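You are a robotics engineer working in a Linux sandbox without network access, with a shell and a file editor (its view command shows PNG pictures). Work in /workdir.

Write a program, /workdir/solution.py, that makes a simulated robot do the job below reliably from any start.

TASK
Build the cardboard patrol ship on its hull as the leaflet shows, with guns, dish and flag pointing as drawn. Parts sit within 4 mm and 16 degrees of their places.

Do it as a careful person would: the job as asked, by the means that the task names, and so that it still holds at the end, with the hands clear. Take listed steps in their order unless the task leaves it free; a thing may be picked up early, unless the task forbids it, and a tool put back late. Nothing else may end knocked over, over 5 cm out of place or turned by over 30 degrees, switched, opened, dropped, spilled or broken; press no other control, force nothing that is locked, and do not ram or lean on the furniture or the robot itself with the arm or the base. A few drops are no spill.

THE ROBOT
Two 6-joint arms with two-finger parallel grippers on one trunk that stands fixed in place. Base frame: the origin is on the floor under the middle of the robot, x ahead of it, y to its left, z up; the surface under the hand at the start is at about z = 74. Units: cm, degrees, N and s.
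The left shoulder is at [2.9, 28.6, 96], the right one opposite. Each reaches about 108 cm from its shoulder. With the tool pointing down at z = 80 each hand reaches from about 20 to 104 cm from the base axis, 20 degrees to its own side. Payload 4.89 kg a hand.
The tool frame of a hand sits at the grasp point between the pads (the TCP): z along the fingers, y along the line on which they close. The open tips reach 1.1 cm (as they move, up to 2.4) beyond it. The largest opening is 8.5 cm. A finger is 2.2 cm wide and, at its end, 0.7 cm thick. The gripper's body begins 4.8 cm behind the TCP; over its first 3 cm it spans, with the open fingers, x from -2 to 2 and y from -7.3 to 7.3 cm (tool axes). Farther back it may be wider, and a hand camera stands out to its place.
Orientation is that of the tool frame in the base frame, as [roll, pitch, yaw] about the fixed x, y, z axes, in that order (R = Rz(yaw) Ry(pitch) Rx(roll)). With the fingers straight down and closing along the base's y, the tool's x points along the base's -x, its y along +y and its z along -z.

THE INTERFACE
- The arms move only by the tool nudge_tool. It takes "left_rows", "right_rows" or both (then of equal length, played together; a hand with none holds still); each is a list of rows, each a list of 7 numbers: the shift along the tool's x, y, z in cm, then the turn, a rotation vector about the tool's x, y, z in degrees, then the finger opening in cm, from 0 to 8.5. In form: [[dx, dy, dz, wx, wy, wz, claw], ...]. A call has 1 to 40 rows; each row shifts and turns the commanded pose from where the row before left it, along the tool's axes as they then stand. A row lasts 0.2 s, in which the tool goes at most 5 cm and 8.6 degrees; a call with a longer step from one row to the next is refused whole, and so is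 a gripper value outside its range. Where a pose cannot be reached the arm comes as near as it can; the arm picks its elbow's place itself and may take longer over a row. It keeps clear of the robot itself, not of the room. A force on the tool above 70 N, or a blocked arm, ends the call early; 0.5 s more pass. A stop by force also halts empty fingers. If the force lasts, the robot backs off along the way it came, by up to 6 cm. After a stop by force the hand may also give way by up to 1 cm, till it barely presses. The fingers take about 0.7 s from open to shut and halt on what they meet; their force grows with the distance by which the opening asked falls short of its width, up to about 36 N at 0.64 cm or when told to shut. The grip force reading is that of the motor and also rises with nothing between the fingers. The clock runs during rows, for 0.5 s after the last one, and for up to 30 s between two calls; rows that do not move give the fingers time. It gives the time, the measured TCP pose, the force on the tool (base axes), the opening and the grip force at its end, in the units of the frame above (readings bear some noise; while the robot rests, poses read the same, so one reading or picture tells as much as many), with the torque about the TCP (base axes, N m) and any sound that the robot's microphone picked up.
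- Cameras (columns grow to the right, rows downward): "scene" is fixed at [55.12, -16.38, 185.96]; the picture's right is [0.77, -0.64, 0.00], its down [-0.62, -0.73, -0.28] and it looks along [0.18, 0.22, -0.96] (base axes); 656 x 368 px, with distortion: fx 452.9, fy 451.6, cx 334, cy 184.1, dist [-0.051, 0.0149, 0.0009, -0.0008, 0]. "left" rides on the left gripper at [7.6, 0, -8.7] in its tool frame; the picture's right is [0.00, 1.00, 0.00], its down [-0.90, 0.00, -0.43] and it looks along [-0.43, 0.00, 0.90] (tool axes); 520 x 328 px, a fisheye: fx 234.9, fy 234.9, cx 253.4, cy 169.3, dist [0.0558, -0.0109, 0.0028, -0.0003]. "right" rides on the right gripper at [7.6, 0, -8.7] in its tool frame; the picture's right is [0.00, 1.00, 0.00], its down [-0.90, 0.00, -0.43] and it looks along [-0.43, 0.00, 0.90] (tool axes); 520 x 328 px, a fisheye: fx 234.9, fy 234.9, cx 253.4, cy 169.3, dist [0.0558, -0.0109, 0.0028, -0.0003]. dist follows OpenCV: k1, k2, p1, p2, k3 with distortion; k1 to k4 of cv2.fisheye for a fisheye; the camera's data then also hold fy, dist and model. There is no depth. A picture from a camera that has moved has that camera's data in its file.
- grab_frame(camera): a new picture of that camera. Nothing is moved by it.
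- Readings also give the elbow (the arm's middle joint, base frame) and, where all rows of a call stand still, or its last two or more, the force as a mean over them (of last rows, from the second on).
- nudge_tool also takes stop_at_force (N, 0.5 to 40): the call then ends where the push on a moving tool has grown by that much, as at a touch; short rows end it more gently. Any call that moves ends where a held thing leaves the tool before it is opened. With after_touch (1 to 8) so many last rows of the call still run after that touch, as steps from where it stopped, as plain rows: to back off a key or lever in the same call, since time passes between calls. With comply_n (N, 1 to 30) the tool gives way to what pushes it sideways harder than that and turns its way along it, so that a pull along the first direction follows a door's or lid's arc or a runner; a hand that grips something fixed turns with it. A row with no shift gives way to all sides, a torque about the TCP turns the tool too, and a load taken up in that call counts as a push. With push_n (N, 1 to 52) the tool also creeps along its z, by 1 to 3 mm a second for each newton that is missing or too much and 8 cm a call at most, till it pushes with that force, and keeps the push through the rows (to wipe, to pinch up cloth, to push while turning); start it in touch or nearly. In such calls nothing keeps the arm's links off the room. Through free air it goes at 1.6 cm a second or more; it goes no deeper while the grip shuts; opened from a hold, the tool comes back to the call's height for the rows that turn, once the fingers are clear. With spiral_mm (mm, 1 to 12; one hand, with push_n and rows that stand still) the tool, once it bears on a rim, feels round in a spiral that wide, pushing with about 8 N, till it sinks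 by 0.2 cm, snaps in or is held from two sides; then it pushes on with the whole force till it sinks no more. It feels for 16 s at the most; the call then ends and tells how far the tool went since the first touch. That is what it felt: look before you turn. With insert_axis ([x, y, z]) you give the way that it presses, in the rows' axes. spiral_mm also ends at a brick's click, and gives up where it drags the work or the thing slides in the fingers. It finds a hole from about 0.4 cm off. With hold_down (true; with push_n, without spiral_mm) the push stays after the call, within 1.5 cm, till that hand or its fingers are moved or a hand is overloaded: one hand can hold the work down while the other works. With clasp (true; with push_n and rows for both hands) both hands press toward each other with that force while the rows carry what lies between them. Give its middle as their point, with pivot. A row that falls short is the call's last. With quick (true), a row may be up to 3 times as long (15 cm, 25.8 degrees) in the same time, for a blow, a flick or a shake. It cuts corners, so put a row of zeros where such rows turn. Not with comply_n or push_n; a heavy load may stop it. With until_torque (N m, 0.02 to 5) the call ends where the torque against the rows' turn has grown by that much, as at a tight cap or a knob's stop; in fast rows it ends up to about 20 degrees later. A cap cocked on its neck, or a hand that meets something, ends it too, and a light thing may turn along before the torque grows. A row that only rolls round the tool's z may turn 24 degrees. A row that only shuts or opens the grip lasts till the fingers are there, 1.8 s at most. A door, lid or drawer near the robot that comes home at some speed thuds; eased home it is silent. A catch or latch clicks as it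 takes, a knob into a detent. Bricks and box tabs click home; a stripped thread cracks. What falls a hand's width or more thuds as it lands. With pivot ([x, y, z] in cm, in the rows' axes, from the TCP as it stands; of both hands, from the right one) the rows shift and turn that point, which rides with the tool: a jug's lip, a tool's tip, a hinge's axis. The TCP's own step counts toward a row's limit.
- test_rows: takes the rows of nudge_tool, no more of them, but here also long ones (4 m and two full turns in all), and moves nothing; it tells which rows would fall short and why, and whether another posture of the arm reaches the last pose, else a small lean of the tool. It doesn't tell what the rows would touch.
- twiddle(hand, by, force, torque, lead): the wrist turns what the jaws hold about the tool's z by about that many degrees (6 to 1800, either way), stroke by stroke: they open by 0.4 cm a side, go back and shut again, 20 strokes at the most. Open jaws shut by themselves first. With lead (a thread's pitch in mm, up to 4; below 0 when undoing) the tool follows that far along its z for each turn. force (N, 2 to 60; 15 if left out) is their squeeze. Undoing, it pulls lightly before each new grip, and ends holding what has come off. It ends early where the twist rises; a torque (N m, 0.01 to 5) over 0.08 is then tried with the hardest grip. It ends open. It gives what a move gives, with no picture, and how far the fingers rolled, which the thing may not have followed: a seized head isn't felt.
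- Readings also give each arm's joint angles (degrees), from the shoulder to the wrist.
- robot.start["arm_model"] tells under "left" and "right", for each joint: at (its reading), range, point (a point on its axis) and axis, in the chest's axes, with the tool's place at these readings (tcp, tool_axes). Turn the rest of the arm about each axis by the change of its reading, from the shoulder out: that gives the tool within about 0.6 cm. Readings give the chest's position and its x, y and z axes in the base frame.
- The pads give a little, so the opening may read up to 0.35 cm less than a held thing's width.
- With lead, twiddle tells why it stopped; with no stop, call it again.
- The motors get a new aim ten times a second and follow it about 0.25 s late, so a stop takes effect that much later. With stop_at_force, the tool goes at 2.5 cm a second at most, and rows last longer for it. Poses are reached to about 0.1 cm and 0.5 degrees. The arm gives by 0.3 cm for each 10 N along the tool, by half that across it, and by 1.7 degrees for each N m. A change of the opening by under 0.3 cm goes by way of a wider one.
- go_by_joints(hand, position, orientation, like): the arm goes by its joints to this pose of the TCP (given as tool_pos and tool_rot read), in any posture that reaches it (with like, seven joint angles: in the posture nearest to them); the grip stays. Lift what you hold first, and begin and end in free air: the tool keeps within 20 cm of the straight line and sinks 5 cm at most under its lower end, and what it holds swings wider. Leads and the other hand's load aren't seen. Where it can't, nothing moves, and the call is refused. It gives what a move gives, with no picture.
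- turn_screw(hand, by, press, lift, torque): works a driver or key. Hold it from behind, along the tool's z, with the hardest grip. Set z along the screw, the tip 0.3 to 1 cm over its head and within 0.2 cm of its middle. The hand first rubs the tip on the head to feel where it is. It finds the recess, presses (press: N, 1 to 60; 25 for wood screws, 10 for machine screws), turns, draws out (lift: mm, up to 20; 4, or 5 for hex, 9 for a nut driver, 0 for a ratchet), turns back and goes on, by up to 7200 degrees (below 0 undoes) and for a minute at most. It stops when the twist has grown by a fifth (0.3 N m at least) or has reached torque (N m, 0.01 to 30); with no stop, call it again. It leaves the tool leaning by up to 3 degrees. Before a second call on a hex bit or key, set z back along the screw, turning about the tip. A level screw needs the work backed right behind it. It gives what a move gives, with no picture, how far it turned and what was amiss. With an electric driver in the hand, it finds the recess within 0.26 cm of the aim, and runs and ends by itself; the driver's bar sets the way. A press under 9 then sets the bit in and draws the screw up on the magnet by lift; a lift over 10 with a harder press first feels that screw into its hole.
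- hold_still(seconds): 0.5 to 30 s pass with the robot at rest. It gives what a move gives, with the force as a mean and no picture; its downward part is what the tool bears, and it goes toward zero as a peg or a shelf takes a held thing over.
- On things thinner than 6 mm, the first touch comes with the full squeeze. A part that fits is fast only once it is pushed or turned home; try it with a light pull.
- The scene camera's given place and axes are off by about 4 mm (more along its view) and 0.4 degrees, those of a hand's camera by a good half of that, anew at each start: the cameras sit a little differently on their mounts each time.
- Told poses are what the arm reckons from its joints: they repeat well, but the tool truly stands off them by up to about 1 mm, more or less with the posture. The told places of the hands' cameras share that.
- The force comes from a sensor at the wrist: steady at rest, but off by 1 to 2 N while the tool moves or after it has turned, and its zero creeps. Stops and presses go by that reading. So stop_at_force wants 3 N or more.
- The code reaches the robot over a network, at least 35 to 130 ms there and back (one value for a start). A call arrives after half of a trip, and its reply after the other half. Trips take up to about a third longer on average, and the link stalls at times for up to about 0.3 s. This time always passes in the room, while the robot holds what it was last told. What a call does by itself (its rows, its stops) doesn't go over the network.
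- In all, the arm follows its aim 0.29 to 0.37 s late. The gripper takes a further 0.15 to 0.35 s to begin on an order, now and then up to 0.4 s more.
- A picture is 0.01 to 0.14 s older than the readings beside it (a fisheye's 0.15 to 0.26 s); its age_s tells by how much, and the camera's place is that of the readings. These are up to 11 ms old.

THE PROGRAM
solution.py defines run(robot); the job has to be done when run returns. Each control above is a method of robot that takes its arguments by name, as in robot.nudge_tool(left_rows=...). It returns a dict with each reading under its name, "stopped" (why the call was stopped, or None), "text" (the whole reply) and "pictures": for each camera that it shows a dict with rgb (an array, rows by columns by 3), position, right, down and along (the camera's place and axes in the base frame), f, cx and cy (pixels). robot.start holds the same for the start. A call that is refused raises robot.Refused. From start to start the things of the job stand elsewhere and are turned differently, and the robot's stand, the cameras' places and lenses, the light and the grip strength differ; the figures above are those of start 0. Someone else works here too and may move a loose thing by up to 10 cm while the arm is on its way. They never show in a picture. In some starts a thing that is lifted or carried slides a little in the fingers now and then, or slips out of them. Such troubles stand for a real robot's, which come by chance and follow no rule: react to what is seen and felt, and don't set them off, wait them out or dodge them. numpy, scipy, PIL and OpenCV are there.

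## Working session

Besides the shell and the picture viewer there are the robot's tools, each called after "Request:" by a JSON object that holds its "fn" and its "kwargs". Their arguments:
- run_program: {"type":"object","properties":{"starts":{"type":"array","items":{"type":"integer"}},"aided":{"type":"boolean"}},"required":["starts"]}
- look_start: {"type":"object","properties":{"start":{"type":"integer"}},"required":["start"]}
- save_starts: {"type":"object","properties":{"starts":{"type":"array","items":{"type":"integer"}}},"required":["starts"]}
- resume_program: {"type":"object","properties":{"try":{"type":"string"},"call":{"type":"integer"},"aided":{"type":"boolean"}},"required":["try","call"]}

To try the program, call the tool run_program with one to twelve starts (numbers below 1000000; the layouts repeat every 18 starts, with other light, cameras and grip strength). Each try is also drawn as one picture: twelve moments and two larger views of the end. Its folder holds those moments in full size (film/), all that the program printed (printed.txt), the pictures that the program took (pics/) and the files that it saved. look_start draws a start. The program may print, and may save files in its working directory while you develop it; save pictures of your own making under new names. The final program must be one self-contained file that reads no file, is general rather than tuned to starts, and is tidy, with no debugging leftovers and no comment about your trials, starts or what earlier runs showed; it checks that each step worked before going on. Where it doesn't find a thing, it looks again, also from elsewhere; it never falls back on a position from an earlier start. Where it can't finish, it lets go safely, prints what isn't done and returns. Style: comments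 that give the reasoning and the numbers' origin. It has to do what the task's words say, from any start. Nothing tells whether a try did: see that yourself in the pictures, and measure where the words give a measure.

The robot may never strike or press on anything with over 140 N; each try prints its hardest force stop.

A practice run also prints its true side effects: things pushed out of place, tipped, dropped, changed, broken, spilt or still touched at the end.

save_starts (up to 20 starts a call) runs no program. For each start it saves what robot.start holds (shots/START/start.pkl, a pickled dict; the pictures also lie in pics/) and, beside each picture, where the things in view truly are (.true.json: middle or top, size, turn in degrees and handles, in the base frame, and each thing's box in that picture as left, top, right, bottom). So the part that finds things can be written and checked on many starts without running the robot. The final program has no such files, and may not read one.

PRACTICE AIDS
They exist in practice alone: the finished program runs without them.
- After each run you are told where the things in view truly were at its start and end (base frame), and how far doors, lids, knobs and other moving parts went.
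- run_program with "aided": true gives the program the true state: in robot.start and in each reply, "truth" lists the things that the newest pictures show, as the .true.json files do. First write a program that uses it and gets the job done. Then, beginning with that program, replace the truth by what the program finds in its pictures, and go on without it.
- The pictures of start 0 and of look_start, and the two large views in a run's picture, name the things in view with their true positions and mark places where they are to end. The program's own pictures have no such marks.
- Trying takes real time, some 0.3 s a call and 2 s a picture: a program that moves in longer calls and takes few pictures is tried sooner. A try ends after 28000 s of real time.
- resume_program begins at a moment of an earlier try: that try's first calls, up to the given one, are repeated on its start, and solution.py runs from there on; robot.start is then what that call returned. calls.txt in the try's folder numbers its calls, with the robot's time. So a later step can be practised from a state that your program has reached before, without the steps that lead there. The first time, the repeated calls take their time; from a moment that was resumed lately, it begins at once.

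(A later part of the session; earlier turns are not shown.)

```bash
cd /workdir; ls; wc -l src/*; cat src/a_geom.py src/b_kit.py
```

```text
base.py
dev.py
dims.py
exp1.py
fitdims.py
geom0.py
leaf.py
ph.py
pics
plan_photo.py
runs
shots
solution.py
src
start0
tdet.py
tdet2.py
tmp
tr.py
util.py
  169 src/a_geom.py
  140 src/b_kit.py
   66 src/c_view.py
  148 src/d_fit.py
   34 src/e0_mat.py
  104 src/e1_find.py
   84 src/f_arm.py
  745 total
import math

import cv2
import numpy as np
from scipy.spatial import ConvexHull
from scipy.spatial.transform import Rotation

# ---------------------------------------------------------------------------
# Poses: 4x4 matrices; lengths in cm, angles in degrees
# ---------------------------------------------------------------------------


def pose(xyz=(0, 0, 0), yaw=0.0, pitch=0.0, roll=0.0):
    T = np.eye(4)
    T[:3, :3] = Rotation.from_euler("xyz", [roll, pitch, yaw], degrees=True).as_matrix()
    T[:3, 3] = xyz
    return T


def inverse(T):
    out = np.eye(4)
    out[:3, :3] = T[:3, :3].T
    out[:3, 3] = -T[:3, :3].T @ T[:3, 3]
    return out


def apply(T, points):
    return np.asarray(points, float) @ T[:3, :3].T + T[:3, 3]


def shifted(T, by):
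    out = T.copy()
    out[:3, 3] += by
    return out


def twist(v):
    """The pose for a shift (cm) and a rotation vector (radians)."""
    T = np.eye(4)
    T[:3, :3] = Rotation.from_rotvec(v[3:]).as_matrix()
    T[:3, 3] = v[:3]
    return T


def untwist(T):
    return np.r_[T[:3, 3], Rotation.from_matrix(T[:3, :3]).as_rotvec()]


def yaw_of(T):
    return math.degrees(math.atan2(T[1, 0], T[0, 0]))


def tilt_of(T):
    return math.degrees(math.acos(np.clip(T[2, 2], -1, 1)))


def wrap(angle, period=360.0):
    return (angle + period / 2) % period - period / 2


def unit(v):
    v = np.asarray(v, float)
    return v / (np.linalg.norm(v, axis=-1, keepdims=True) + 1e-12)


# ---------------------------------------------------------------------------
# Shapes: unions of convex solids
# ---------------------------------------------------------------------------


class Shape:
    """Convex solids, each given as (corner points, paint, is it rounded)."""

    def __init__(self, solids):
        corners, planes, edges, first, paint = [], [], [], [], []
        for points, colour, rounded in solids:
            hull = ConvexHull(points)
            # The hull comes in triangles: those in one plane are one face.
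            same = np.abs(hull.equations[:, None] - hull.equations).max(2) < 1e-5
            leaders, face = np.unique(same.argmax(1), return_inverse=True)
            for a, neighbours in enumerate(hull.neighbors):
                for b in neighbours:
                    if face[a] < face[b]:
                        i, j = np.intersect1d(hull.simplices[a], hull.simplices[b])
                        bend = hull.equations[a, :3] @ hull.equations[b, :3]
                        crease = bend < (0.3 if rounded else 0.8)
                        edges.append([len(corners) + i, len(corners) + j,
                                      len(planes) + face[a], len(planes) + face[b], crease])
            first.append(len(planes))
            corners.extend(points)
            planes.extend(hull.equations[leaders])
            paint.extend([colour] * len(leaders))
        self.corners = np.array(corners, float)
        self.planes = np.array(planes)
        self.edges = np.array(edges, int)
        self.first = np.array(first)
        self.paint = np.array(paint)
        self.solid = np.searchsorted(self.first, np.arange(len(planes)), "right") - 1
        self.middle = (self.corners.min(0) + self.corners.max(0)) / 2
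        self.radius = np.linalg.norm(self.corners - self.middle, axis=1).max()

    def cast(self, eye, rays):
        """Distance along each unit ray to the shape (inf: a miss), and the face hit."""
        dist, face = np.full(len(rays), np.inf), np.full(len(rays), -1)
        to = self.middle - eye
        near = np.flatnonzero(to @ to - (rays @ to) ** 2 < self.radius ** 2)
        if len(near):
            slope = (rays[near] @ self.planes[:, :3].T).astype(np.float32) + 1e-12
            t = -(self.planes[:, :3] @ eye + self.planes[:, 3]).astype(np.float32) / slope
            entry = np.where(slope < 0, t, -np.inf)
            t_in = np.maximum.reduceat(entry, self.first, axis=1)
            t_out = np.minimum.reduceat(np.where(slope > 0, t, np.inf), self.first, axis=1)
            t_in[(t_in >= t_out) | (t_in < 0)] = np.inf
            dist[near] = t_in.min(1)
            hit = np.where(self.solid == t_in.argmin(1)[:, None], entry, -np.inf).argmax(1)
            face[near] = np.where(np.isfinite(dist[near]), hit, -1)
        return dist, face

    def distance(self, points):
        """A lower bound of each point's distance from the shape; negative inside."""
        side = points @ self.planes[:, :3].T + self.planes[:, 3]
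        return np.maximum.reduceat(side, self.first, axis=1).min(1)

    def outline(self, eye, spacing):
        """Points on the edges that show from eye, and the edges' directions there."""
        front = self.planes[:, :3] @ eye + self.planes[:, 3] > 0
        a, b = front[self.edges[:, 2]], front[self.edges[:, 3]]
        edges = self.edges[(a != b) | (a & b & (self.edges[:, 4] > 0))]
        span = self.corners[edges[:, 1]] - self.corners[edges[:, 0]]
        length = np.linalg.norm(span, axis=1)
        ends = np.cumsum(length)
        run = np.arange(spacing / 2, ends[-1], spacing)
        which = np.searchsorted(ends, run)
        share = 1 - (ends[which] - run) / length[which]
        points = self.corners[edges[which, 0]] + share[:, None] * span[which]
        along = unit(span[which])
        # An edge shows if nothing lies before it and its two sides look different.
        depth = np.linalg.norm(points - eye, axis=1)
        across = np.cross(along, (points - eye) / depth[:, None])
        aside = 0.012 * unit(across)
        dist, face = self.cast(eye, unit(np.vstack([points + aside, points - aside]) - eye))
        (d1, d2), (f1, f2) = np.minimum(dist, 1e4).reshape(2, -1), face.reshape(2, -1)
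        alike = ((self.planes[f1, :3] * self.planes[f2, :3]).sum(1) > 0.9) & (
            self.paint[f1] == self.paint[f2]) & (np.abs(d1 - d2) < 0.3)
        keep = (np.abs(np.minimum(d1, d2) - depth) < 0.2) & ~alike
        keep &= self.distance(points) > -0.004
        keep &= np.linalg.norm(across, axis=1) > 0.25
        return points[keep], along[keep]


def ring(x0, x1, half, z, y=0.0):
    return [(x, y + s * half, z) for x in (x0, x1) for s in (-1, 1)]


def box(x0, x1, y0, y1, z0, z1, paint):
    return [(x, y, z) for x in (x0, x1) for y in (y0, y1) for z in (z0, z1)], paint, False


def circle(radius, z, sides, x=0.0, y=0.0):
    turn = (np.arange(sides) + 0.5) * 2 * np.pi / sides
    return [(x + radius * math.cos(a), y + radius * math.sin(a), z) for a in turn]


def rod(start, end, radius, paint, sides=10):
    """A cylinder whose axis lies in a plane of constant y."""
    axis = unit(np.subtract(end, start))
    frame = np.array([np.cross([0, 1, 0], axis), [0, 1, 0], axis])
    rim = np.array(circle(radius, 0, sides)) @ frame
    return list(rim + start) + list(rim + end), paint, True


class Thing:
    """A shape at a pose."""

    def __init__(self, name, shape, T):
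        self.name, self.shape, self.T = name, shape, T

    @property
    def middle(self):
        return apply(self.T, self.shape.middle)

    def cast(self, eye, rays):
        return self.shape.cast(apply(inverse(self.T), eye), rays @ self.T[:3, :3])

    def distance(self, points):
        return self.shape.distance(apply(inverse(self.T), points))


# ---------------------------------------------------------------------------
# The kit. All sizes were measured in close pictures of the parts. Each part's
# origin lies in its underside; as mounted, x points aft and z up.
# ---------------------------------------------------------------------------

DECK = 6.0          # the deck's height over the table


def square_peg(x, y, z, height):
    return (ring(x - 0.25, x + 0.25, 0.25, z, y)
            + ring(x - 0.25, x + 0.25, 0.25, z + height - 0.3, y)
            + ring(x - 0.08, x + 0.08, 0.08, z + height, y)), "peg", False


def round_peg(x, y, z, height):
    return (circle(0.255, z, 8, x, y) + circle(0.255, z + height - 0.3, 8, x, y)
            + circle(0.08, z + height, 8, x, y)), "peg", True


def slab(half_outline, z0, z1, paint):
    return [(x, s * y, z) for x, y in half_outline for s in (-1, 1) for z in (z0, z1)], paint, False


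SHAPES = {name: Shape(solids) for name, solids in {
    "hull": [
        slab([(-21.5, 0.01), (-16, 2.4), (-9, 3.8), (15, 3.8), (21.5, 3.4)], 5.97, DECK, "deck"),
        (ring(-15, 20.5, 2.0, 5.6) + ring(-9, 15, 3.4, 5.6) + ring(-13, 19, 0.8, 2.5), "hidden", True),
        box(-15, 15, -5.5, 5.5, 0, 1.35, "card"),
        square_peg(-16.6, 0, DECK, 1.0), square_peg(-12, 0, DECK, 1.3),
        round_peg(-7, 0, DECK, 1.3), round_peg(0.8, 0, DECK, 1.3), square_peg(6, 0, DECK, 1.0),
        round_peg(12, 1.6, DECK, 1.3), round_peg(12, -1.6, DECK, 1.3),
        round_peg(15.8, 0, DECK, 0.8), round_peg(19.8, 0, DECK, 0.8)],
    "anchor locker": [box(-0.9, 0.9, -0.9, 0.9, 0, 1.5, "grey")],
    "gun platform": [
        (ring(-1.9, 1.9, 1.5, 0) + ring(-1.5, 1.5, 1.3, 2.2), "white", False),
        square_peg(0, 0, 2.2, 1.0)],
    "deckhouse": [
        (ring(-5.3, 5.3, 2.9, 0) + ring(-4.7, 5.3, 2.9, 2.4), "white", False),
        round_peg(0.2, 0, 2.4, 1.3), round_peg(3.8, 0, 2.4, 1.3),
        square_peg(-3.6, 1.7, 2.4, 1.0), square_peg(-3.6, -1.7, 2.4, 1.0),
        *[box(x - 0.4, x + 0.4, -2.91, 2.91, 1.1, 1.58, "dark")
          for x in -1.42 + 1.1 * np.arange(6)]],
    "tube cradle": [
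        box(-2.7, 2.7, -2.9, 2.9, 0, 1.0, "grey"), box(-0.75, 0.75, -2.55, 2.55, 1.0, 1.5, "grey"),
        *[box(2.25 * s, 2.7 * s, -2.55, 2.55, 1.0, 1.5, "grey") for s in (-1, 1)],
        *[box(-2.7, 2.7, 2.55 * s, 2.9 * s, 1.0, 1.5, "grey") for s in (-1, 1)]],
    "tube bundle": [
        ([(x + u, y, z + v) for u, v, _ in circle(0.35, 0, 12) for y in (-2.5, 2.5)
          for x in (-0.34, 0.34) for z in (0.34, 1.06)], "blue", True)],
    "helideck": [
        box(-3.5, 3.5, -2.9, 2.9, 0, 1.2, "grey"), box(-0.6, 0.6, -0.2, 0.2, 1.0, 1.21, "white"),
        *[box(0.6 * s, 1.0 * s, -1.3, 1.3, 1.0, 1.21, "white") for s in (-1, 1)]],
    "hangar": [
        (ring(-2, 2, 2.9, 0) + ring(-1, 2, 2.9, 2.6), "white", False),
        square_peg(0.6, 1.7, 2.6, 1.0), square_peg(0.6, -1.7, 2.6, 1.0),
        box(1.8, 2.01, -1.1, 1.1, 0.35, 1.95, "dark")],
    "bridge": [
        slab([(-3.1, 1.15), (-2.2, 2.3), (3.1, 2.3)], 0, 2.6, "green"),
        round_peg(-1.5, 0, 2.6, 1.0), square_peg(1.7, 0, 2.6, 1.3),
        *[box(x - 0.38, x + 0.38, -2.31, 2.31, 1.55, 2.17, "dark")
          for x in -1.65 + 1.065 * np.arange(5)]],
    "small gun": [
        box(-0.7, 0.7, -0.7, 0.7, 0, 1.5, "card"), rod((-0.6, 0, 1.02), (-3.0, 0, 1.12), 0.14, "blue")],
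    "main gun": [
        (circle(1.35, 0, 8) + circle(1.35, 1.2, 8) + circle(0.7, 1.9, 8), "card", False),
        rod((-1, 0, 1.0), (-5.63, 0, 1.71), 0.2, "blue")],
    "radome": [
        (circle(0.9, 0, 16) + [p for a in (0, 0.35, 0.7, 1.05, 1.35)
                               for p in circle(0.9 * math.cos(a), 1.2 + math.sin(a), 16)],
         "white", True)],
    "mast tower": [
        (ring(-1.2, 1.2, 1.2, 0) + ring(-0.9, 0.9, 0.9, 4.0), "green", False),
        square_peg(0, 0, 4.0, 2.2)],
    "mast platform": [
        box(-2.5, 2.5, -1.5, 1.5, 0, 1.0, "green"), square_peg(-1.5, 0, 1.0, 1.0),
        box(0.63, 1.17, -0.27, 0.27, -0.01, 1.01, "dark")],
    "radar dish": [
        box(-0.65, 0.65, -0.7, 0.7, 0, 2.6, "grey"),
        rod((-0.83, 0, 1.9), (-0.64, 0, 1.9), 1.31, "white", 20)],
    "mast": [box(-0.7, 0.7, -0.7, 0.7, 0, 3.2, "yellow"), square_peg(0, 0, 3.2, 1.0)],
    "red flag": [
        box(-0.65, 0.65, -0.65, 0.65, 0, 1.5, "white"), rod((0, 0, 1.5), (0, 0, 4.38), 0.09, "peg", 8),
        box(0.08, 1.7, -0.03, 0.03, 3.1, 4.3, "red")],
}.items()}

# The turn about its upright after which a part is the same again.
PERIOD = dict.fromkeys(SHAPES, 360) | {
    "anchor locker": 90, "mast tower": 90, "mast": 90, "radome": 30,
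    "gun platform": 180, "tube cradle": 180, "tube bundle": 180, "helideck": 180}


# ---------------------------------------------------------------------------
# The gripper, in its tool frame
# ---------------------------------------------------------------------------


def tip_reach(opening):
    """How far the tips stand beyond the TCP: they swing on 5.75 cm links, from 1.1 to 2.4."""
    return math.sqrt(5.75 ** 2 - (opening / 2 - 0.57) ** 2) - 3.3


def gripper_solids(opening, grow=0.0):
    tip, solids = tip_reach(opening), []
    # Sections of a finger: half its width, then (outward from its pad, back from its tip).
    sections = [(1.1, [(0, 0), (0.7, 0), (1.35, 1.9), (1.35, 3.8), (0, 3.8)]),
                (1.4, [(0.3, 3.7), (1.4, 2.9), (3.1, 4.7), (3.1, 5.6), (0.3, 5.0)])]
    for side in (-1, 1):
        for half, section in sections:
            solids.append([(x, side * (opening / 2 + out), tip - back)
                           for out, back in section for x in (-half, half)])
        links = [(opening / 2 + 0.2, tip - 4.0), (opening / 2 + 3.1, tip - 5.0),
                 (min(6.8, 5.2 + opening / 4), -8.6 + (8.5 - opening) / 4), (0.7, -8.0), (3.5, -9.0)]
        solids.append([(x, side * y, z) for y, z in links for x in (-2, 2)])
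    solids.append([(x, y, z) for y in (-3.8, 3.8) for x, z in
                   [(-2, -6.2), (2, -6.2), (-3.8, -7.5), (3.8, -7.5), (-3.8, -14), (3.8, -14)]])
    solids = [np.array(s) for s in solids]
    return [(s + grow * np.sign(s - s.mean(0)), "dark", False) for s in solids]


def gripper(opening, grow=0.0):
    return Shape(gripper_solids(opening, grow))
```

```bash
cd /workdir; cat src/c_view.py src/d_fit.py
```

```text
# ---------------------------------------------------------------------------
# Pictures
# ---------------------------------------------------------------------------


class View:
    """A hand camera's picture, with the hand as it stood."""

    def __init__(self, picture, hand):
        self.hand, self.tool = hand, hand.tool.copy()
        self.fingers = Thing("fingers", gripper(hand.opening, 0.12), self.tool)
        axes = np.array([picture["right"], picture["down"], picture["along"]], float).T
        self.told = pose(picture["position"])
        self.told[:3, :3] = Rotation.from_matrix(axes).as_matrix()
        self.focal = np.array([picture["f"], picture.get("fy", picture["f"])], float)
        self.centre = np.array([picture["cx"], picture["cy"]], float)
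        self.lens = np.r_[np.array(picture["dist"], float)[3::-1], 1.0]
        self.rgb = cv2.GaussianBlur(np.asarray(picture["rgb"], np.float32), (0, 0), 0.6)

    @property
    def camera(self):
        return self.told @ twist(self.hand.mount_error)

    @property
    def eye(self):
        return self.camera[:3, 3]

    def project(self, points):
        q = apply(inverse(self.camera), points)
        r = np.hypot(q[..., 0], q[..., 1]) + 1e-12
        angle = np.minimum(np.arctan2(r, q[..., 2]), 1.6)
        scale = angle * np.polyval(self.lens, angle * angle) / r
        return q[..., :2] * scale[..., None] * self.focal + self.centre

    def rays(self, pixels):
        flat = (np.asarray(pixels, float) - self.centre) / self.focal
        r = np.linalg.norm(flat, axis=-1, keepdims=True) + 1e-12
        angle = r
        for _ in range(6):
            angle = r / np.polyval(self.lens, angle * angle)
        local = np.concatenate([flat * np.sin(angle) / r, np.cos(angle)], -1)
        return local @ self.camera[:3, :3].T

    def inside(self, pixels):
        """Within the frame and within the lens's circle, which ends near 1.1 rad."""
        rows, columns = self.rgb.shape[:2]
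        u, v = pixels[..., 0], pixels[..., 1]
        lit = np.hypot(u - self.centre[0], v - self.centre[1]) < 1.06 * self.focal[0]
        return lit & (u > 3) & (u < columns - 4) & (v > 3) & (v < rows - 4)

    def sees(self, points, others):
        """Which points lie in the picture, hidden neither by the fingers nor by others."""
        eye = self.eye
        rays, depth = unit(points - eye), np.linalg.norm(points - eye, axis=1)
        seen = self.inside(self.project(points))
        for other in [self.fingers, *others]:
            seen &= other.cast(eye, rays)[0] > depth - 0.15
        return seen

    def sample(self, pixels):
        grid = np.asarray(pixels, np.float32)
        grid = grid if grid.ndim == 3 else grid[None]
        out = cv2.remap(self.rgb, grid, None, cv2.INTER_CUBIC, borderMode=cv2.BORDER_REPLICATE)
        return out.reshape(np.shape(pixels)[:-1] + (3,))


# ---------------------------------------------------------------------------
# Fitting shapes to the edges in pictures
# ---------------------------------------------------------------------------

# How far a fit may move a thing: x, y, z in cm, then the turns about them in degrees.
ON_TABLE = (1.0, 1.0, 0.1, 0.3, 0.3, 15.0)
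ANYHOW = (1.0, 1.0, 1.0, 15.0, 15.0, 15.0)

# log(r / g) and log(b / g) of the paints, in a picture balanced on the mat.
MAT_TINT = np.array([-0.24, 0.15])
TINTS = {"white": (-0.01, -0.01), "grey": (-0.06, 0.04), "green": (-1.25, -0.28),
         "yellow": (0.2, -1.25), "card": (0.16, -0.3), "deck": (0.15, -0.3),
         "blue": (-0.19, 0.06), "red": (0.95, -0.1)}


class Edges:
    """The visible edge points of a thing in a view."""

    def __init__(self, thing, view, others, most=300):
        self.view = view
        eye = apply(inverse(thing.T), view.eye)
        pixel = np.linalg.norm(eye - thing.shape.middle) / view.focal[0]
        points, along = thing.shape.outline(eye, max(1.5 * pixel, 8 * thing.shape.radius / most))
        seen = view.sees(apply(thing.T, points), [o for o in others if o is not thing])
        self.points, self.along = points[seen], along[seen]
        self.share = seen.mean() if len(seen) else 0.0

    def measure(self, T, width):
        """Look across each edge, about width pixels far, for the likeliest colour step.

        Gives the points, how each edge moves in the picture with its point (px/cm),
        the step's offset in pixels, and a weight from 0 to 1.
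        """
        points = apply(T, self.points)
        pixels, *moved = self.view.project(points + 1e-3 * np.eye(4, 3, -1)[:, None])
        motion = np.stack(moved - pixels, 2) / 1e-3
        tangent = unit(np.einsum("nij,nj->ni", motion, self.along @ T[:3, :3].T))
        normal = tangent[:, ::-1] * [-1, 1]
        reach = math.ceil(4.5 * width)
        line = pixels[:, None] + 0.5 * np.arange(-reach - 1, reach + 2)[:, None] * normal[:, None]
        a, b = (self.view.sample(line + side * tangent[:, None]) for side in (-0.8, 0.8))
        colour = (a + b) / 2
        step = ((colour[:, 2:] - colour[:, :-2]) ** 2).sum(2)
        askew = ((a - b)[:, 1:-1] ** 2).sum(2) / 1.6 ** 2
        offsets = 0.5 * np.arange(-reach, reach + 1)
        # Grain and soft shadows make steps of up to about 5 grey levels a pixel.
        weight = step / (step + 3 * askew + 25) * np.exp(-0.5 * (offsets / width) ** 2)
        peak = (step[:, 1:-1] >= step[:, 2:]) & (step[:, 1:-1] > step[:, :-2])
        weight = weight[:, 1:-1] * peak
        row, best = np.arange(len(points)), weight.argmax(1)
        before, at, after = (np.sqrt(step[row, best + k]) for k in range(3))
        fine = np.clip(0.25 * (before - after) / (before - 2 * at + after - 1e-6), -0.5, 0.5)
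        return (points, np.einsum("ni,nij->nj", normal, motion),
                offsets[best + 1] + fine, weight[row, best])


def fit(sightings, others=(), leeway=ON_TABLE, widths=(3, 2, 1.2, 0.9), axes=np.eye(3),
        calibrate=()):
    """Move things so that their edges meet the pictures' (Gauss-Newton).

    sightings pairs each thing with its views; leeway holds along axes. The camera
    mounts of the hands in calibrate are corrected in the same fit.
    """
    spread = np.r_[leeway[:3], np.radians(leeway[3:])]
    mount_spread = np.r_[[0.15] * 3, np.radians([0.3] * 3)]
    stiffness = np.r_[np.tile(spread, len(sightings)), np.tile(mount_spread, len(calibrate))] ** -2
    moved = np.concatenate([np.zeros(6 * len(sightings))] + [h.mount_error for h in calibrate])
    for width in widths:
        edges = [[Edges(thing, view, others) for view in views] for thing, views in sightings]
        for _ in range(2):
            matrix, pull = np.diag(stiffness), -stiffness * moved
            for k, (thing, _) in enumerate(sightings):
                for e in edges[k]:
                    if not len(e.points):
                        continue
                    points, motion, offset, weight = e.measure(thing.T, width)
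                    columns = [motion @ axes, np.cross(points - thing.middle, motion) @ axes]
                    index = np.arange(6) + 6 * k
                    if e.view.hand in calibrate:
                        camera = e.view.camera
                        columns += [-motion @ camera[:3, :3],
                                    -np.cross(points - camera[:3, 3], motion) @ camera[:3, :3]]
                        slot = len(sightings) + calibrate.index(e.view.hand)
                        index = np.r_[index, np.arange(6) + 6 * slot]
                    rows = np.hstack(columns)
                    matrix[np.ix_(index, index)] += rows.T @ (rows * weight[:, None])
                    pull[index] += rows.T @ (weight * offset)
            change = np.linalg.solve(matrix, pull)
            moved += change
            for (thing, _), step in zip(sightings, change.reshape(-1, 6)):
                about = pose(thing.middle)
                about[:3, :3] = axes
                thing.T = about @ twist(step) @ inverse(about) @ thing.T
            for hand, error in zip(calibrate, moved.reshape(-1, 6)[len(sightings):]):
                hand.mount_error = error.copy()


def support(thing, views, others=()):
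    """How much of the thing's outline the pictures show where it should be, 0 to 1."""
    edges = [Edges(thing, view, others) for view in views]
    weights = [e.measure(thing.T, 0.9)[3] for e in edges if len(e.points)]
    return sum(w.sum() for w in weights) / (sum(map(len, weights)) + 3)


def tint(colours):
    logs = np.log(np.maximum(colours, 0) + 6)
    return logs[..., [0, 2]] - logs[..., 1:2]


def paints_seen(thing, views, others=()):
    """The median tint that the pictures show for each paint of the thing."""
    paints, tints = [np.zeros(0, str)], [np.zeros((0, 2))]
    for view in views:
        eye = view.eye
        corners = view.project(apply(thing.T, thing.shape.corners))
        pixels = np.stack(np.meshgrid(*np.linspace(corners.min(0), corners.max(0), 24).T), -1)
        pixels = pixels.reshape(-1, 2)
        rays = view.rays(pixels)
        dist, face = thing.cast(eye, rays)
        hit = np.flatnonzero(face >= 0)
        hit = hit[view.sees(eye + rays[hit] * dist[hit, None], [o for o in others if o is not thing])]
        if len(hit):
            paints.append(thing.shape.paint[face[hit]])
            tints.append(tint(view.sample(pixels[hit])) - view.hand.cast)
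    paints, tints = np.concatenate(paints), np.vstack(tints)
    return {p: np.median(tints[paints == p], 0) for p in TINTS if (paints == p).sum() > 5}


def best_views(point, views, others, count):
    """The nearest views that have a free sight of the point."""
    around = np.asarray(point) + [[0, 0, 0], [1, 1, 0], [1, -1, 0], [-1, 1, 0], [-1, -1, 0]]
    chosen = []
    for view in sorted(views, key=lambda v: np.linalg.norm(v.told[:3, 3] - point)):
        if len(chosen) < count and view.sees(around, others).sum() >= 3:
            chosen.append(view)
    return chosen


def likeness(thing, views, others=()):
    """The support, less what the colours speak against it."""
    penalty = 0.0
    for paint, seen in paints_seen(thing, views, others).items():
        # Shade and blur shift a tint by up to 0.2, and bleach a strong one by 40 %.
        allowed = 0.2 + 0.4 * np.linalg.norm(TINTS[paint])
        penalty = max(penalty, np.linalg.norm(seen - TINTS[paint]) - allowed)
    return support(thing, views, others) - penalty
```

```bash
cd /workdir; cat src/e0_mat.py src/e1_find.py src/f_arm.py
```

```text
def plane_grid(x0, x1, y0, y1, z, cell):
    x, y = np.meshgrid(np.arange(x0, x1, cell), np.arange(y0, y1, cell), indexing="ij")
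    return np.stack([x, y, np.full_like(x, z)], -1)


def find_mat(views, table):
    """The pose of the blue 35 x 70 cm cutting mat, or None."""
    cell = 0.5
    grid = plane_grid(10, 140, -80, 80, table, cell)
    votes, count = np.zeros((2,) + grid.shape[:2], np.float32)
    for view in views:
        seen = view.sees(grid.reshape(-1, 3), []).reshape(grid.shape[:2])
        colour = np.log(np.maximum(view.sample(view.project(grid)), 0) + 5)
        # Every camera has its own cast, so blue is judged against the warmest fifth of
        # the picture, the wood: log(b / r) is 0.7 higher on the mat, log(b / g) 0.36.
        cool = colour[..., 2:] - colour[..., :2]
        cool -= np.percentile(cool[seen], 20, axis=0)
        votes += seen & (cool[..., 0] > 0.5) & (cool[..., 1] > 0.24)
        count += seen
    blue = (2 * votes - count) / (count + 0.5)
    best, found = 0.7, None
    around = plane_grid(-44, 44.1, -44, 44.1, 0, cell)
    for yaw in np.arange(-20, 20.1, 1.0):
        local = np.abs(apply(pose(yaw=-yaw), around))
        out = np.maximum(local[..., 0] - 17.5, local[..., 1] - 35)
        within, rim = out < 0, (out > 0) & (out < 2.5)
        score = cv2.filter2D(blue, -1, (within / within.sum() - rim / rim.sum()).astype(np.float32),
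                             borderType=cv2.BORDER_CONSTANT)
        if score.max() > best:
            best, found = score.max(), pose(grid.reshape(-1, 3)[score.argmax()], yaw)
    print("mat", best)  #DEV
    return found

AG,PW,HF,G0,DI=eval(os.environ.get('P','.6,3,1.25,30,5'))


class EdgeVolume:
    """Where in space the pictures agree that a level edge runs, and in which direction.

    Each picture is laid on level planes one over the other. A real edge falls on the
    same cells in all pictures only in the plane of its own height, so the mat's lines,
    the grain of the wood and shadows drop out. Directions are kept as (cos, sin) of
    twice their angle, so that mere texture averages to nothing.
    """

    def __init__(self, views, area, table, cell):
        self.area, self.table, self.cell, self.layers = area, table, cell, {}
        self.size = plane_grid(*area, 0, cell).shape[:2]
        self.maps = [self.flatten(view) for view in views]
        # Edges on which all agree in the table's own plane are taken out of each picture.
        flat = cv2.merge(self.layer(0))
        for _, corner, image in self.maps:
            shift = (np.array(area[::2]) - corner) / cell
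            common = cv2.warpAffine(flat, np.array([[1, 0, shift[1]], [0, 1, shift[0]]]),
                                    image.shape[1::-1])
            strength = cv2.dilate(np.linalg.norm(common, axis=2), np.ones((3, 3)))
            agreed = strength * np.maximum((unit(common) * unit(image[..., :2])).sum(2), 0)
            image[..., :2] *= np.clip((AG - agreed) / 0.2, 0, 1)[..., None]
        self.layers = {}

    def flatten(self, view):
        eye = view.eye
        height = eye[2] - self.table
        coarse = 4 * self.cell
        half = coarse * round(HF * height / coarse)
        grid = plane_grid(-half, half - 0.01, -half, half - 0.01, -height, coarse) + eye
        count = 4 * len(grid)
        pixels = cv2.resize(view.project(grid).astype(np.float32), (count, count))
        seen = view.sees(grid.reshape(-1, 3), []).reshape(grid.shape[:2]).astype(np.float32)
        seen = cv2.erode(seen, np.ones((3, 3)), borderValue=0)
        seen *= (25 / np.linalg.norm(grid - eye, axis=2)) ** PW
        weight = cv2.resize(seen, (count, count))
        image = view.sample(pixels)
        dx, dy = (cv2.Sobel(image, cv2.CV_32F, *order, scale=0.125) for order in ((0, 1), (1, 0)))
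        xx, yy, xy = (np.einsum("ijk,ijk->ij", a, b) for a, b in ((dx, dx), (dy, dy), (dx, dy)))
        scale = weight / (cv2.dilate(xx + yy, np.ones((DI, DI))) + G0)
        corner = grid[0, 0, :2] - 1.5 * self.cell
        return eye, corner, cv2.merge([(xx - yy) * scale, 2 * xy * scale, weight])

    def layer(self, level):
        if level not in self.layers:
            total = np.zeros(self.size + (3,), np.float32)
            for eye, corner, image in self.maps:
                scale = 1 - level * self.cell / (eye[2] - self.table)
                shift = (eye[:2] + (corner - eye[:2]) * scale - self.area[::2]) / self.cell
                total += cv2.warpAffine(image, np.array([[scale, 0, shift[1]], [0, scale, shift[0]]]),
                                        self.size[::-1])
            self.layers[level] = [total[..., k] / (total[..., 2] + 0.15) for k in (0, 1)]
        return self.layers[level]

    def search(self, name, rest, count, known):
        """The likeliest poses of a shape that lies as rest does, away from known things."""
        shape = SHAPES[name]
        period = PERIOD[name] if tilt_of(rest) < 1 else 360
        rest = shifted(rest, -apply(rest, shape.middle) * [1, 1, 0])
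        points, along = shape.outline(apply(inverse(rest), [0, 0, 300]), shape.radius / 16)
        points, along = apply(rest, points), along @ rest[:3, :3].T
        level = np.abs(along[:, 2]) < 0.6
        points, angle = points[level], 2 * np.arctan2(along[level, 1], along[level, 0])
        # Edges that run across the others count more, or any long line would score well.
        weight = 1 / (np.maximum(np.cos(angle[:, None] - angle), 0).mean(1) + 0.05)
        weight /= weight.sum()
        order = np.random.default_rng(0).choice(len(points), len(points), False, weight)
        points, angle, weight = points[order], angle[order], weight[order]
        layers = [self.layer(level) for level in np.rint(points[:, 2] / self.cell).astype(int)]
        radius = np.linalg.norm(points[:, :2], axis=1).max()
        pad = int(radius / self.cell) + 2
        rows, columns = self.size[0] - 2 * pad, self.size[1] - 2 * pad
        blank = np.zeros((rows, columns), np.float32)
        for thing in known:
            corners = (apply(thing.T, thing.shape.corners)[:, :2] - self.area[::2]) / self.cell - pad
            cv2.fillConvexPoly(blank, cv2.convexHull(corners[:, ::-1].astype(np.int32)), -1.0)
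        turns = math.ceil(math.radians(period) * radius / (1.3 * self.cell))
        found = []
        for yaw in np.arange(turns) * period / turns:
            cells = np.rint(apply(pose(yaw=yaw), points)[:, :2] / self.cell).astype(int) + pad
            terms = [(layer[k][i:i + rows, j:j + columns], -float(w * wave(a)))
                     for layer, (i, j), a, w in zip(layers, cells, angle + math.radians(2 * yaw), weight)
                     for k, wave in enumerate((math.cos, math.sin))]
            # 25 of the points are tried everywhere, the others at the best places only.
            score = blank.copy()
            for window, factor in terms[:50]:
                cv2.scaleAdd(window, factor, score, score)
            i, j = np.nonzero(score > np.quantile(score[::3, ::3], 0.99))
            score = score[i, j] + sum(w[i, j] * f for w, f in terms[50:])
            best = np.argsort(-score)[:40 * count]
            found.append(np.c_[score[best], i[best], j[best], np.full(len(best), yaw)])
        found, things = np.vstack(found), []
        while len(things) < count and len(found):
            score, i, j, yaw = found[found[:, 0].argmax()]
            x, y = (np.array([i, j]) + pad) * self.cell + self.area[::2]
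            things.append(Thing(name, shape, pose([x, y, self.table], yaw) @ rest))
            things[-1].vs = (len(things), score)  #DEV
            apart = np.hypot(found[:, 1] - i, found[:, 2] - j) * self.cell > 0.5 + radius / 4
            found = found[apart | (np.abs(wrap(found[:, 3] - yaw, period)) > 50)]
        return things


# ---------------------------------------------------------------------------
# The arms
# ---------------------------------------------------------------------------

FINGERS_DOWN = np.diag([-1.0, 1.0, -1.0, 1.0])
WIDE = 8.5


def tool_pose(xyz, yaw=0.0, lean=(0.0, 0.0)):
    """Fingers down, turned by yaw, then leant by a level rotation vector (degrees)."""
    return twist([*xyz, *np.radians(lean), 0.0]) @ pose(yaw=yaw) @ FINGERS_DOWN


def yaw_and_lean(T):
    """The inverse of tool_pose."""
    axis = np.cross([0, 0, -1], T[:3, 2])
    lean = unit(axis)[:2] * math.degrees(math.atan2(np.linalg.norm(axis), -T[2, 2]))
    return yaw_of(inverse(twist([0, 0, 0, *np.radians(lean), 0])) @ T @ FINGERS_DOWN), lean


class Hand:
    """One arm's readings, the error of its camera's mount, and its reach."""

    def __init__(self, name, start):
        self.name, self.side = name, 1 if name == "left" else -1
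        self.mount_error, self.cast = np.zeros(6), np.zeros(2)
        self.read(start)
        self.asked = min(self.opening, WIDE)
        model = start["arm_model"][name]
        point = np.array(model["point"], float) + start["chest position"]
        tcp = np.array(model["tcp"], float) + start["chest position"]
        hinge, along = np.array(model["axis"][1]), np.array(model["tool_axes"][2])
        self.base = point[0]
        self.length = (tcp - point[5]) @ along
        wrist = tcp - along * self.length
        self.offset = (wrist - self.base) @ hinge
        self.links = [np.linalg.norm(np.cross(b - a, hinge)) for a, b in
                      ((point[1], point[3]), (point[3], point[4]), (point[4], wrist))]

    def read(self, reply):
        roll, pitch, yaw = reply[self.name + "_tool_rot"]
        self.tool = pose(reply[self.name + "_tool_pos"], yaw, pitch, roll)
        self.opening = reply[self.name + "_gripper_width"]
        self.force = np.array(reply.get(self.name + "_mean force",
                                        reply[self.name + "_contact_force"]), float)

    def posture(self, T):
        """The heading of the arm's plane and the elbow's bend (0: stretched or too far)."""
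        wrist = T[:3, 3] - T[:3, 2] * self.length - self.base
        aside = np.clip(self.offset / math.hypot(*wrist[:2]), -1, 1)
        heading = math.atan2(wrist[1], wrist[0]) - math.asin(aside)
        hinge = [-math.sin(heading), math.cos(heading), 0]
        upper, fore, short = self.links
        span = np.linalg.norm(wrist - unit(np.cross(T[:3, 2], hinge)) * short)
        bend = (span ** 2 - upper ** 2 - fore ** 2) / (2 * upper * fore)
        return math.degrees(heading), math.degrees(math.acos(np.clip(bend, -1, 1)))

    def reaches(self, T, least_bend=14.0):
        """Well within the ranges of the elbow (2 to 164) and of the last joint (175)."""
        heading, bend = self.posture(T)
        return least_bend < bend < 152 and abs(wrap(yaw_and_lean(T)[0] - heading)) < 166

    def path(self, start, goal, step, count=1):
        """Poses along a straight line, turning the way round that the last joint allows."""
        ends = []
        for T in (start, goal):
            yaw, lean = yaw_and_lean(T)
            heading = self.posture(T)[0]
            ends.append(np.r_[T[:3, 3], heading + wrap(yaw - heading), lean])
        change = ends[1] - ends[0]
        turn = abs(change[3]) + np.linalg.norm(change[4:])
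        count = max(count, math.ceil(np.linalg.norm(change[:3]) / step), math.ceil(turn / 8.4))
        states = ends[0] + np.outer(np.arange(1, count + 1) / count, change)
        return [tool_pose(s[:3], s[3], s[4:]) for s in states]

    def rows(self, poses):
        rows, last = [], self.tool
        for T in poses:
            step = untwist(inverse(last) @ T)
            rows.append([float(v) for v in (*step[:3], *np.degrees(step[3:]), self.asked)])
            last = T
        return rows
```

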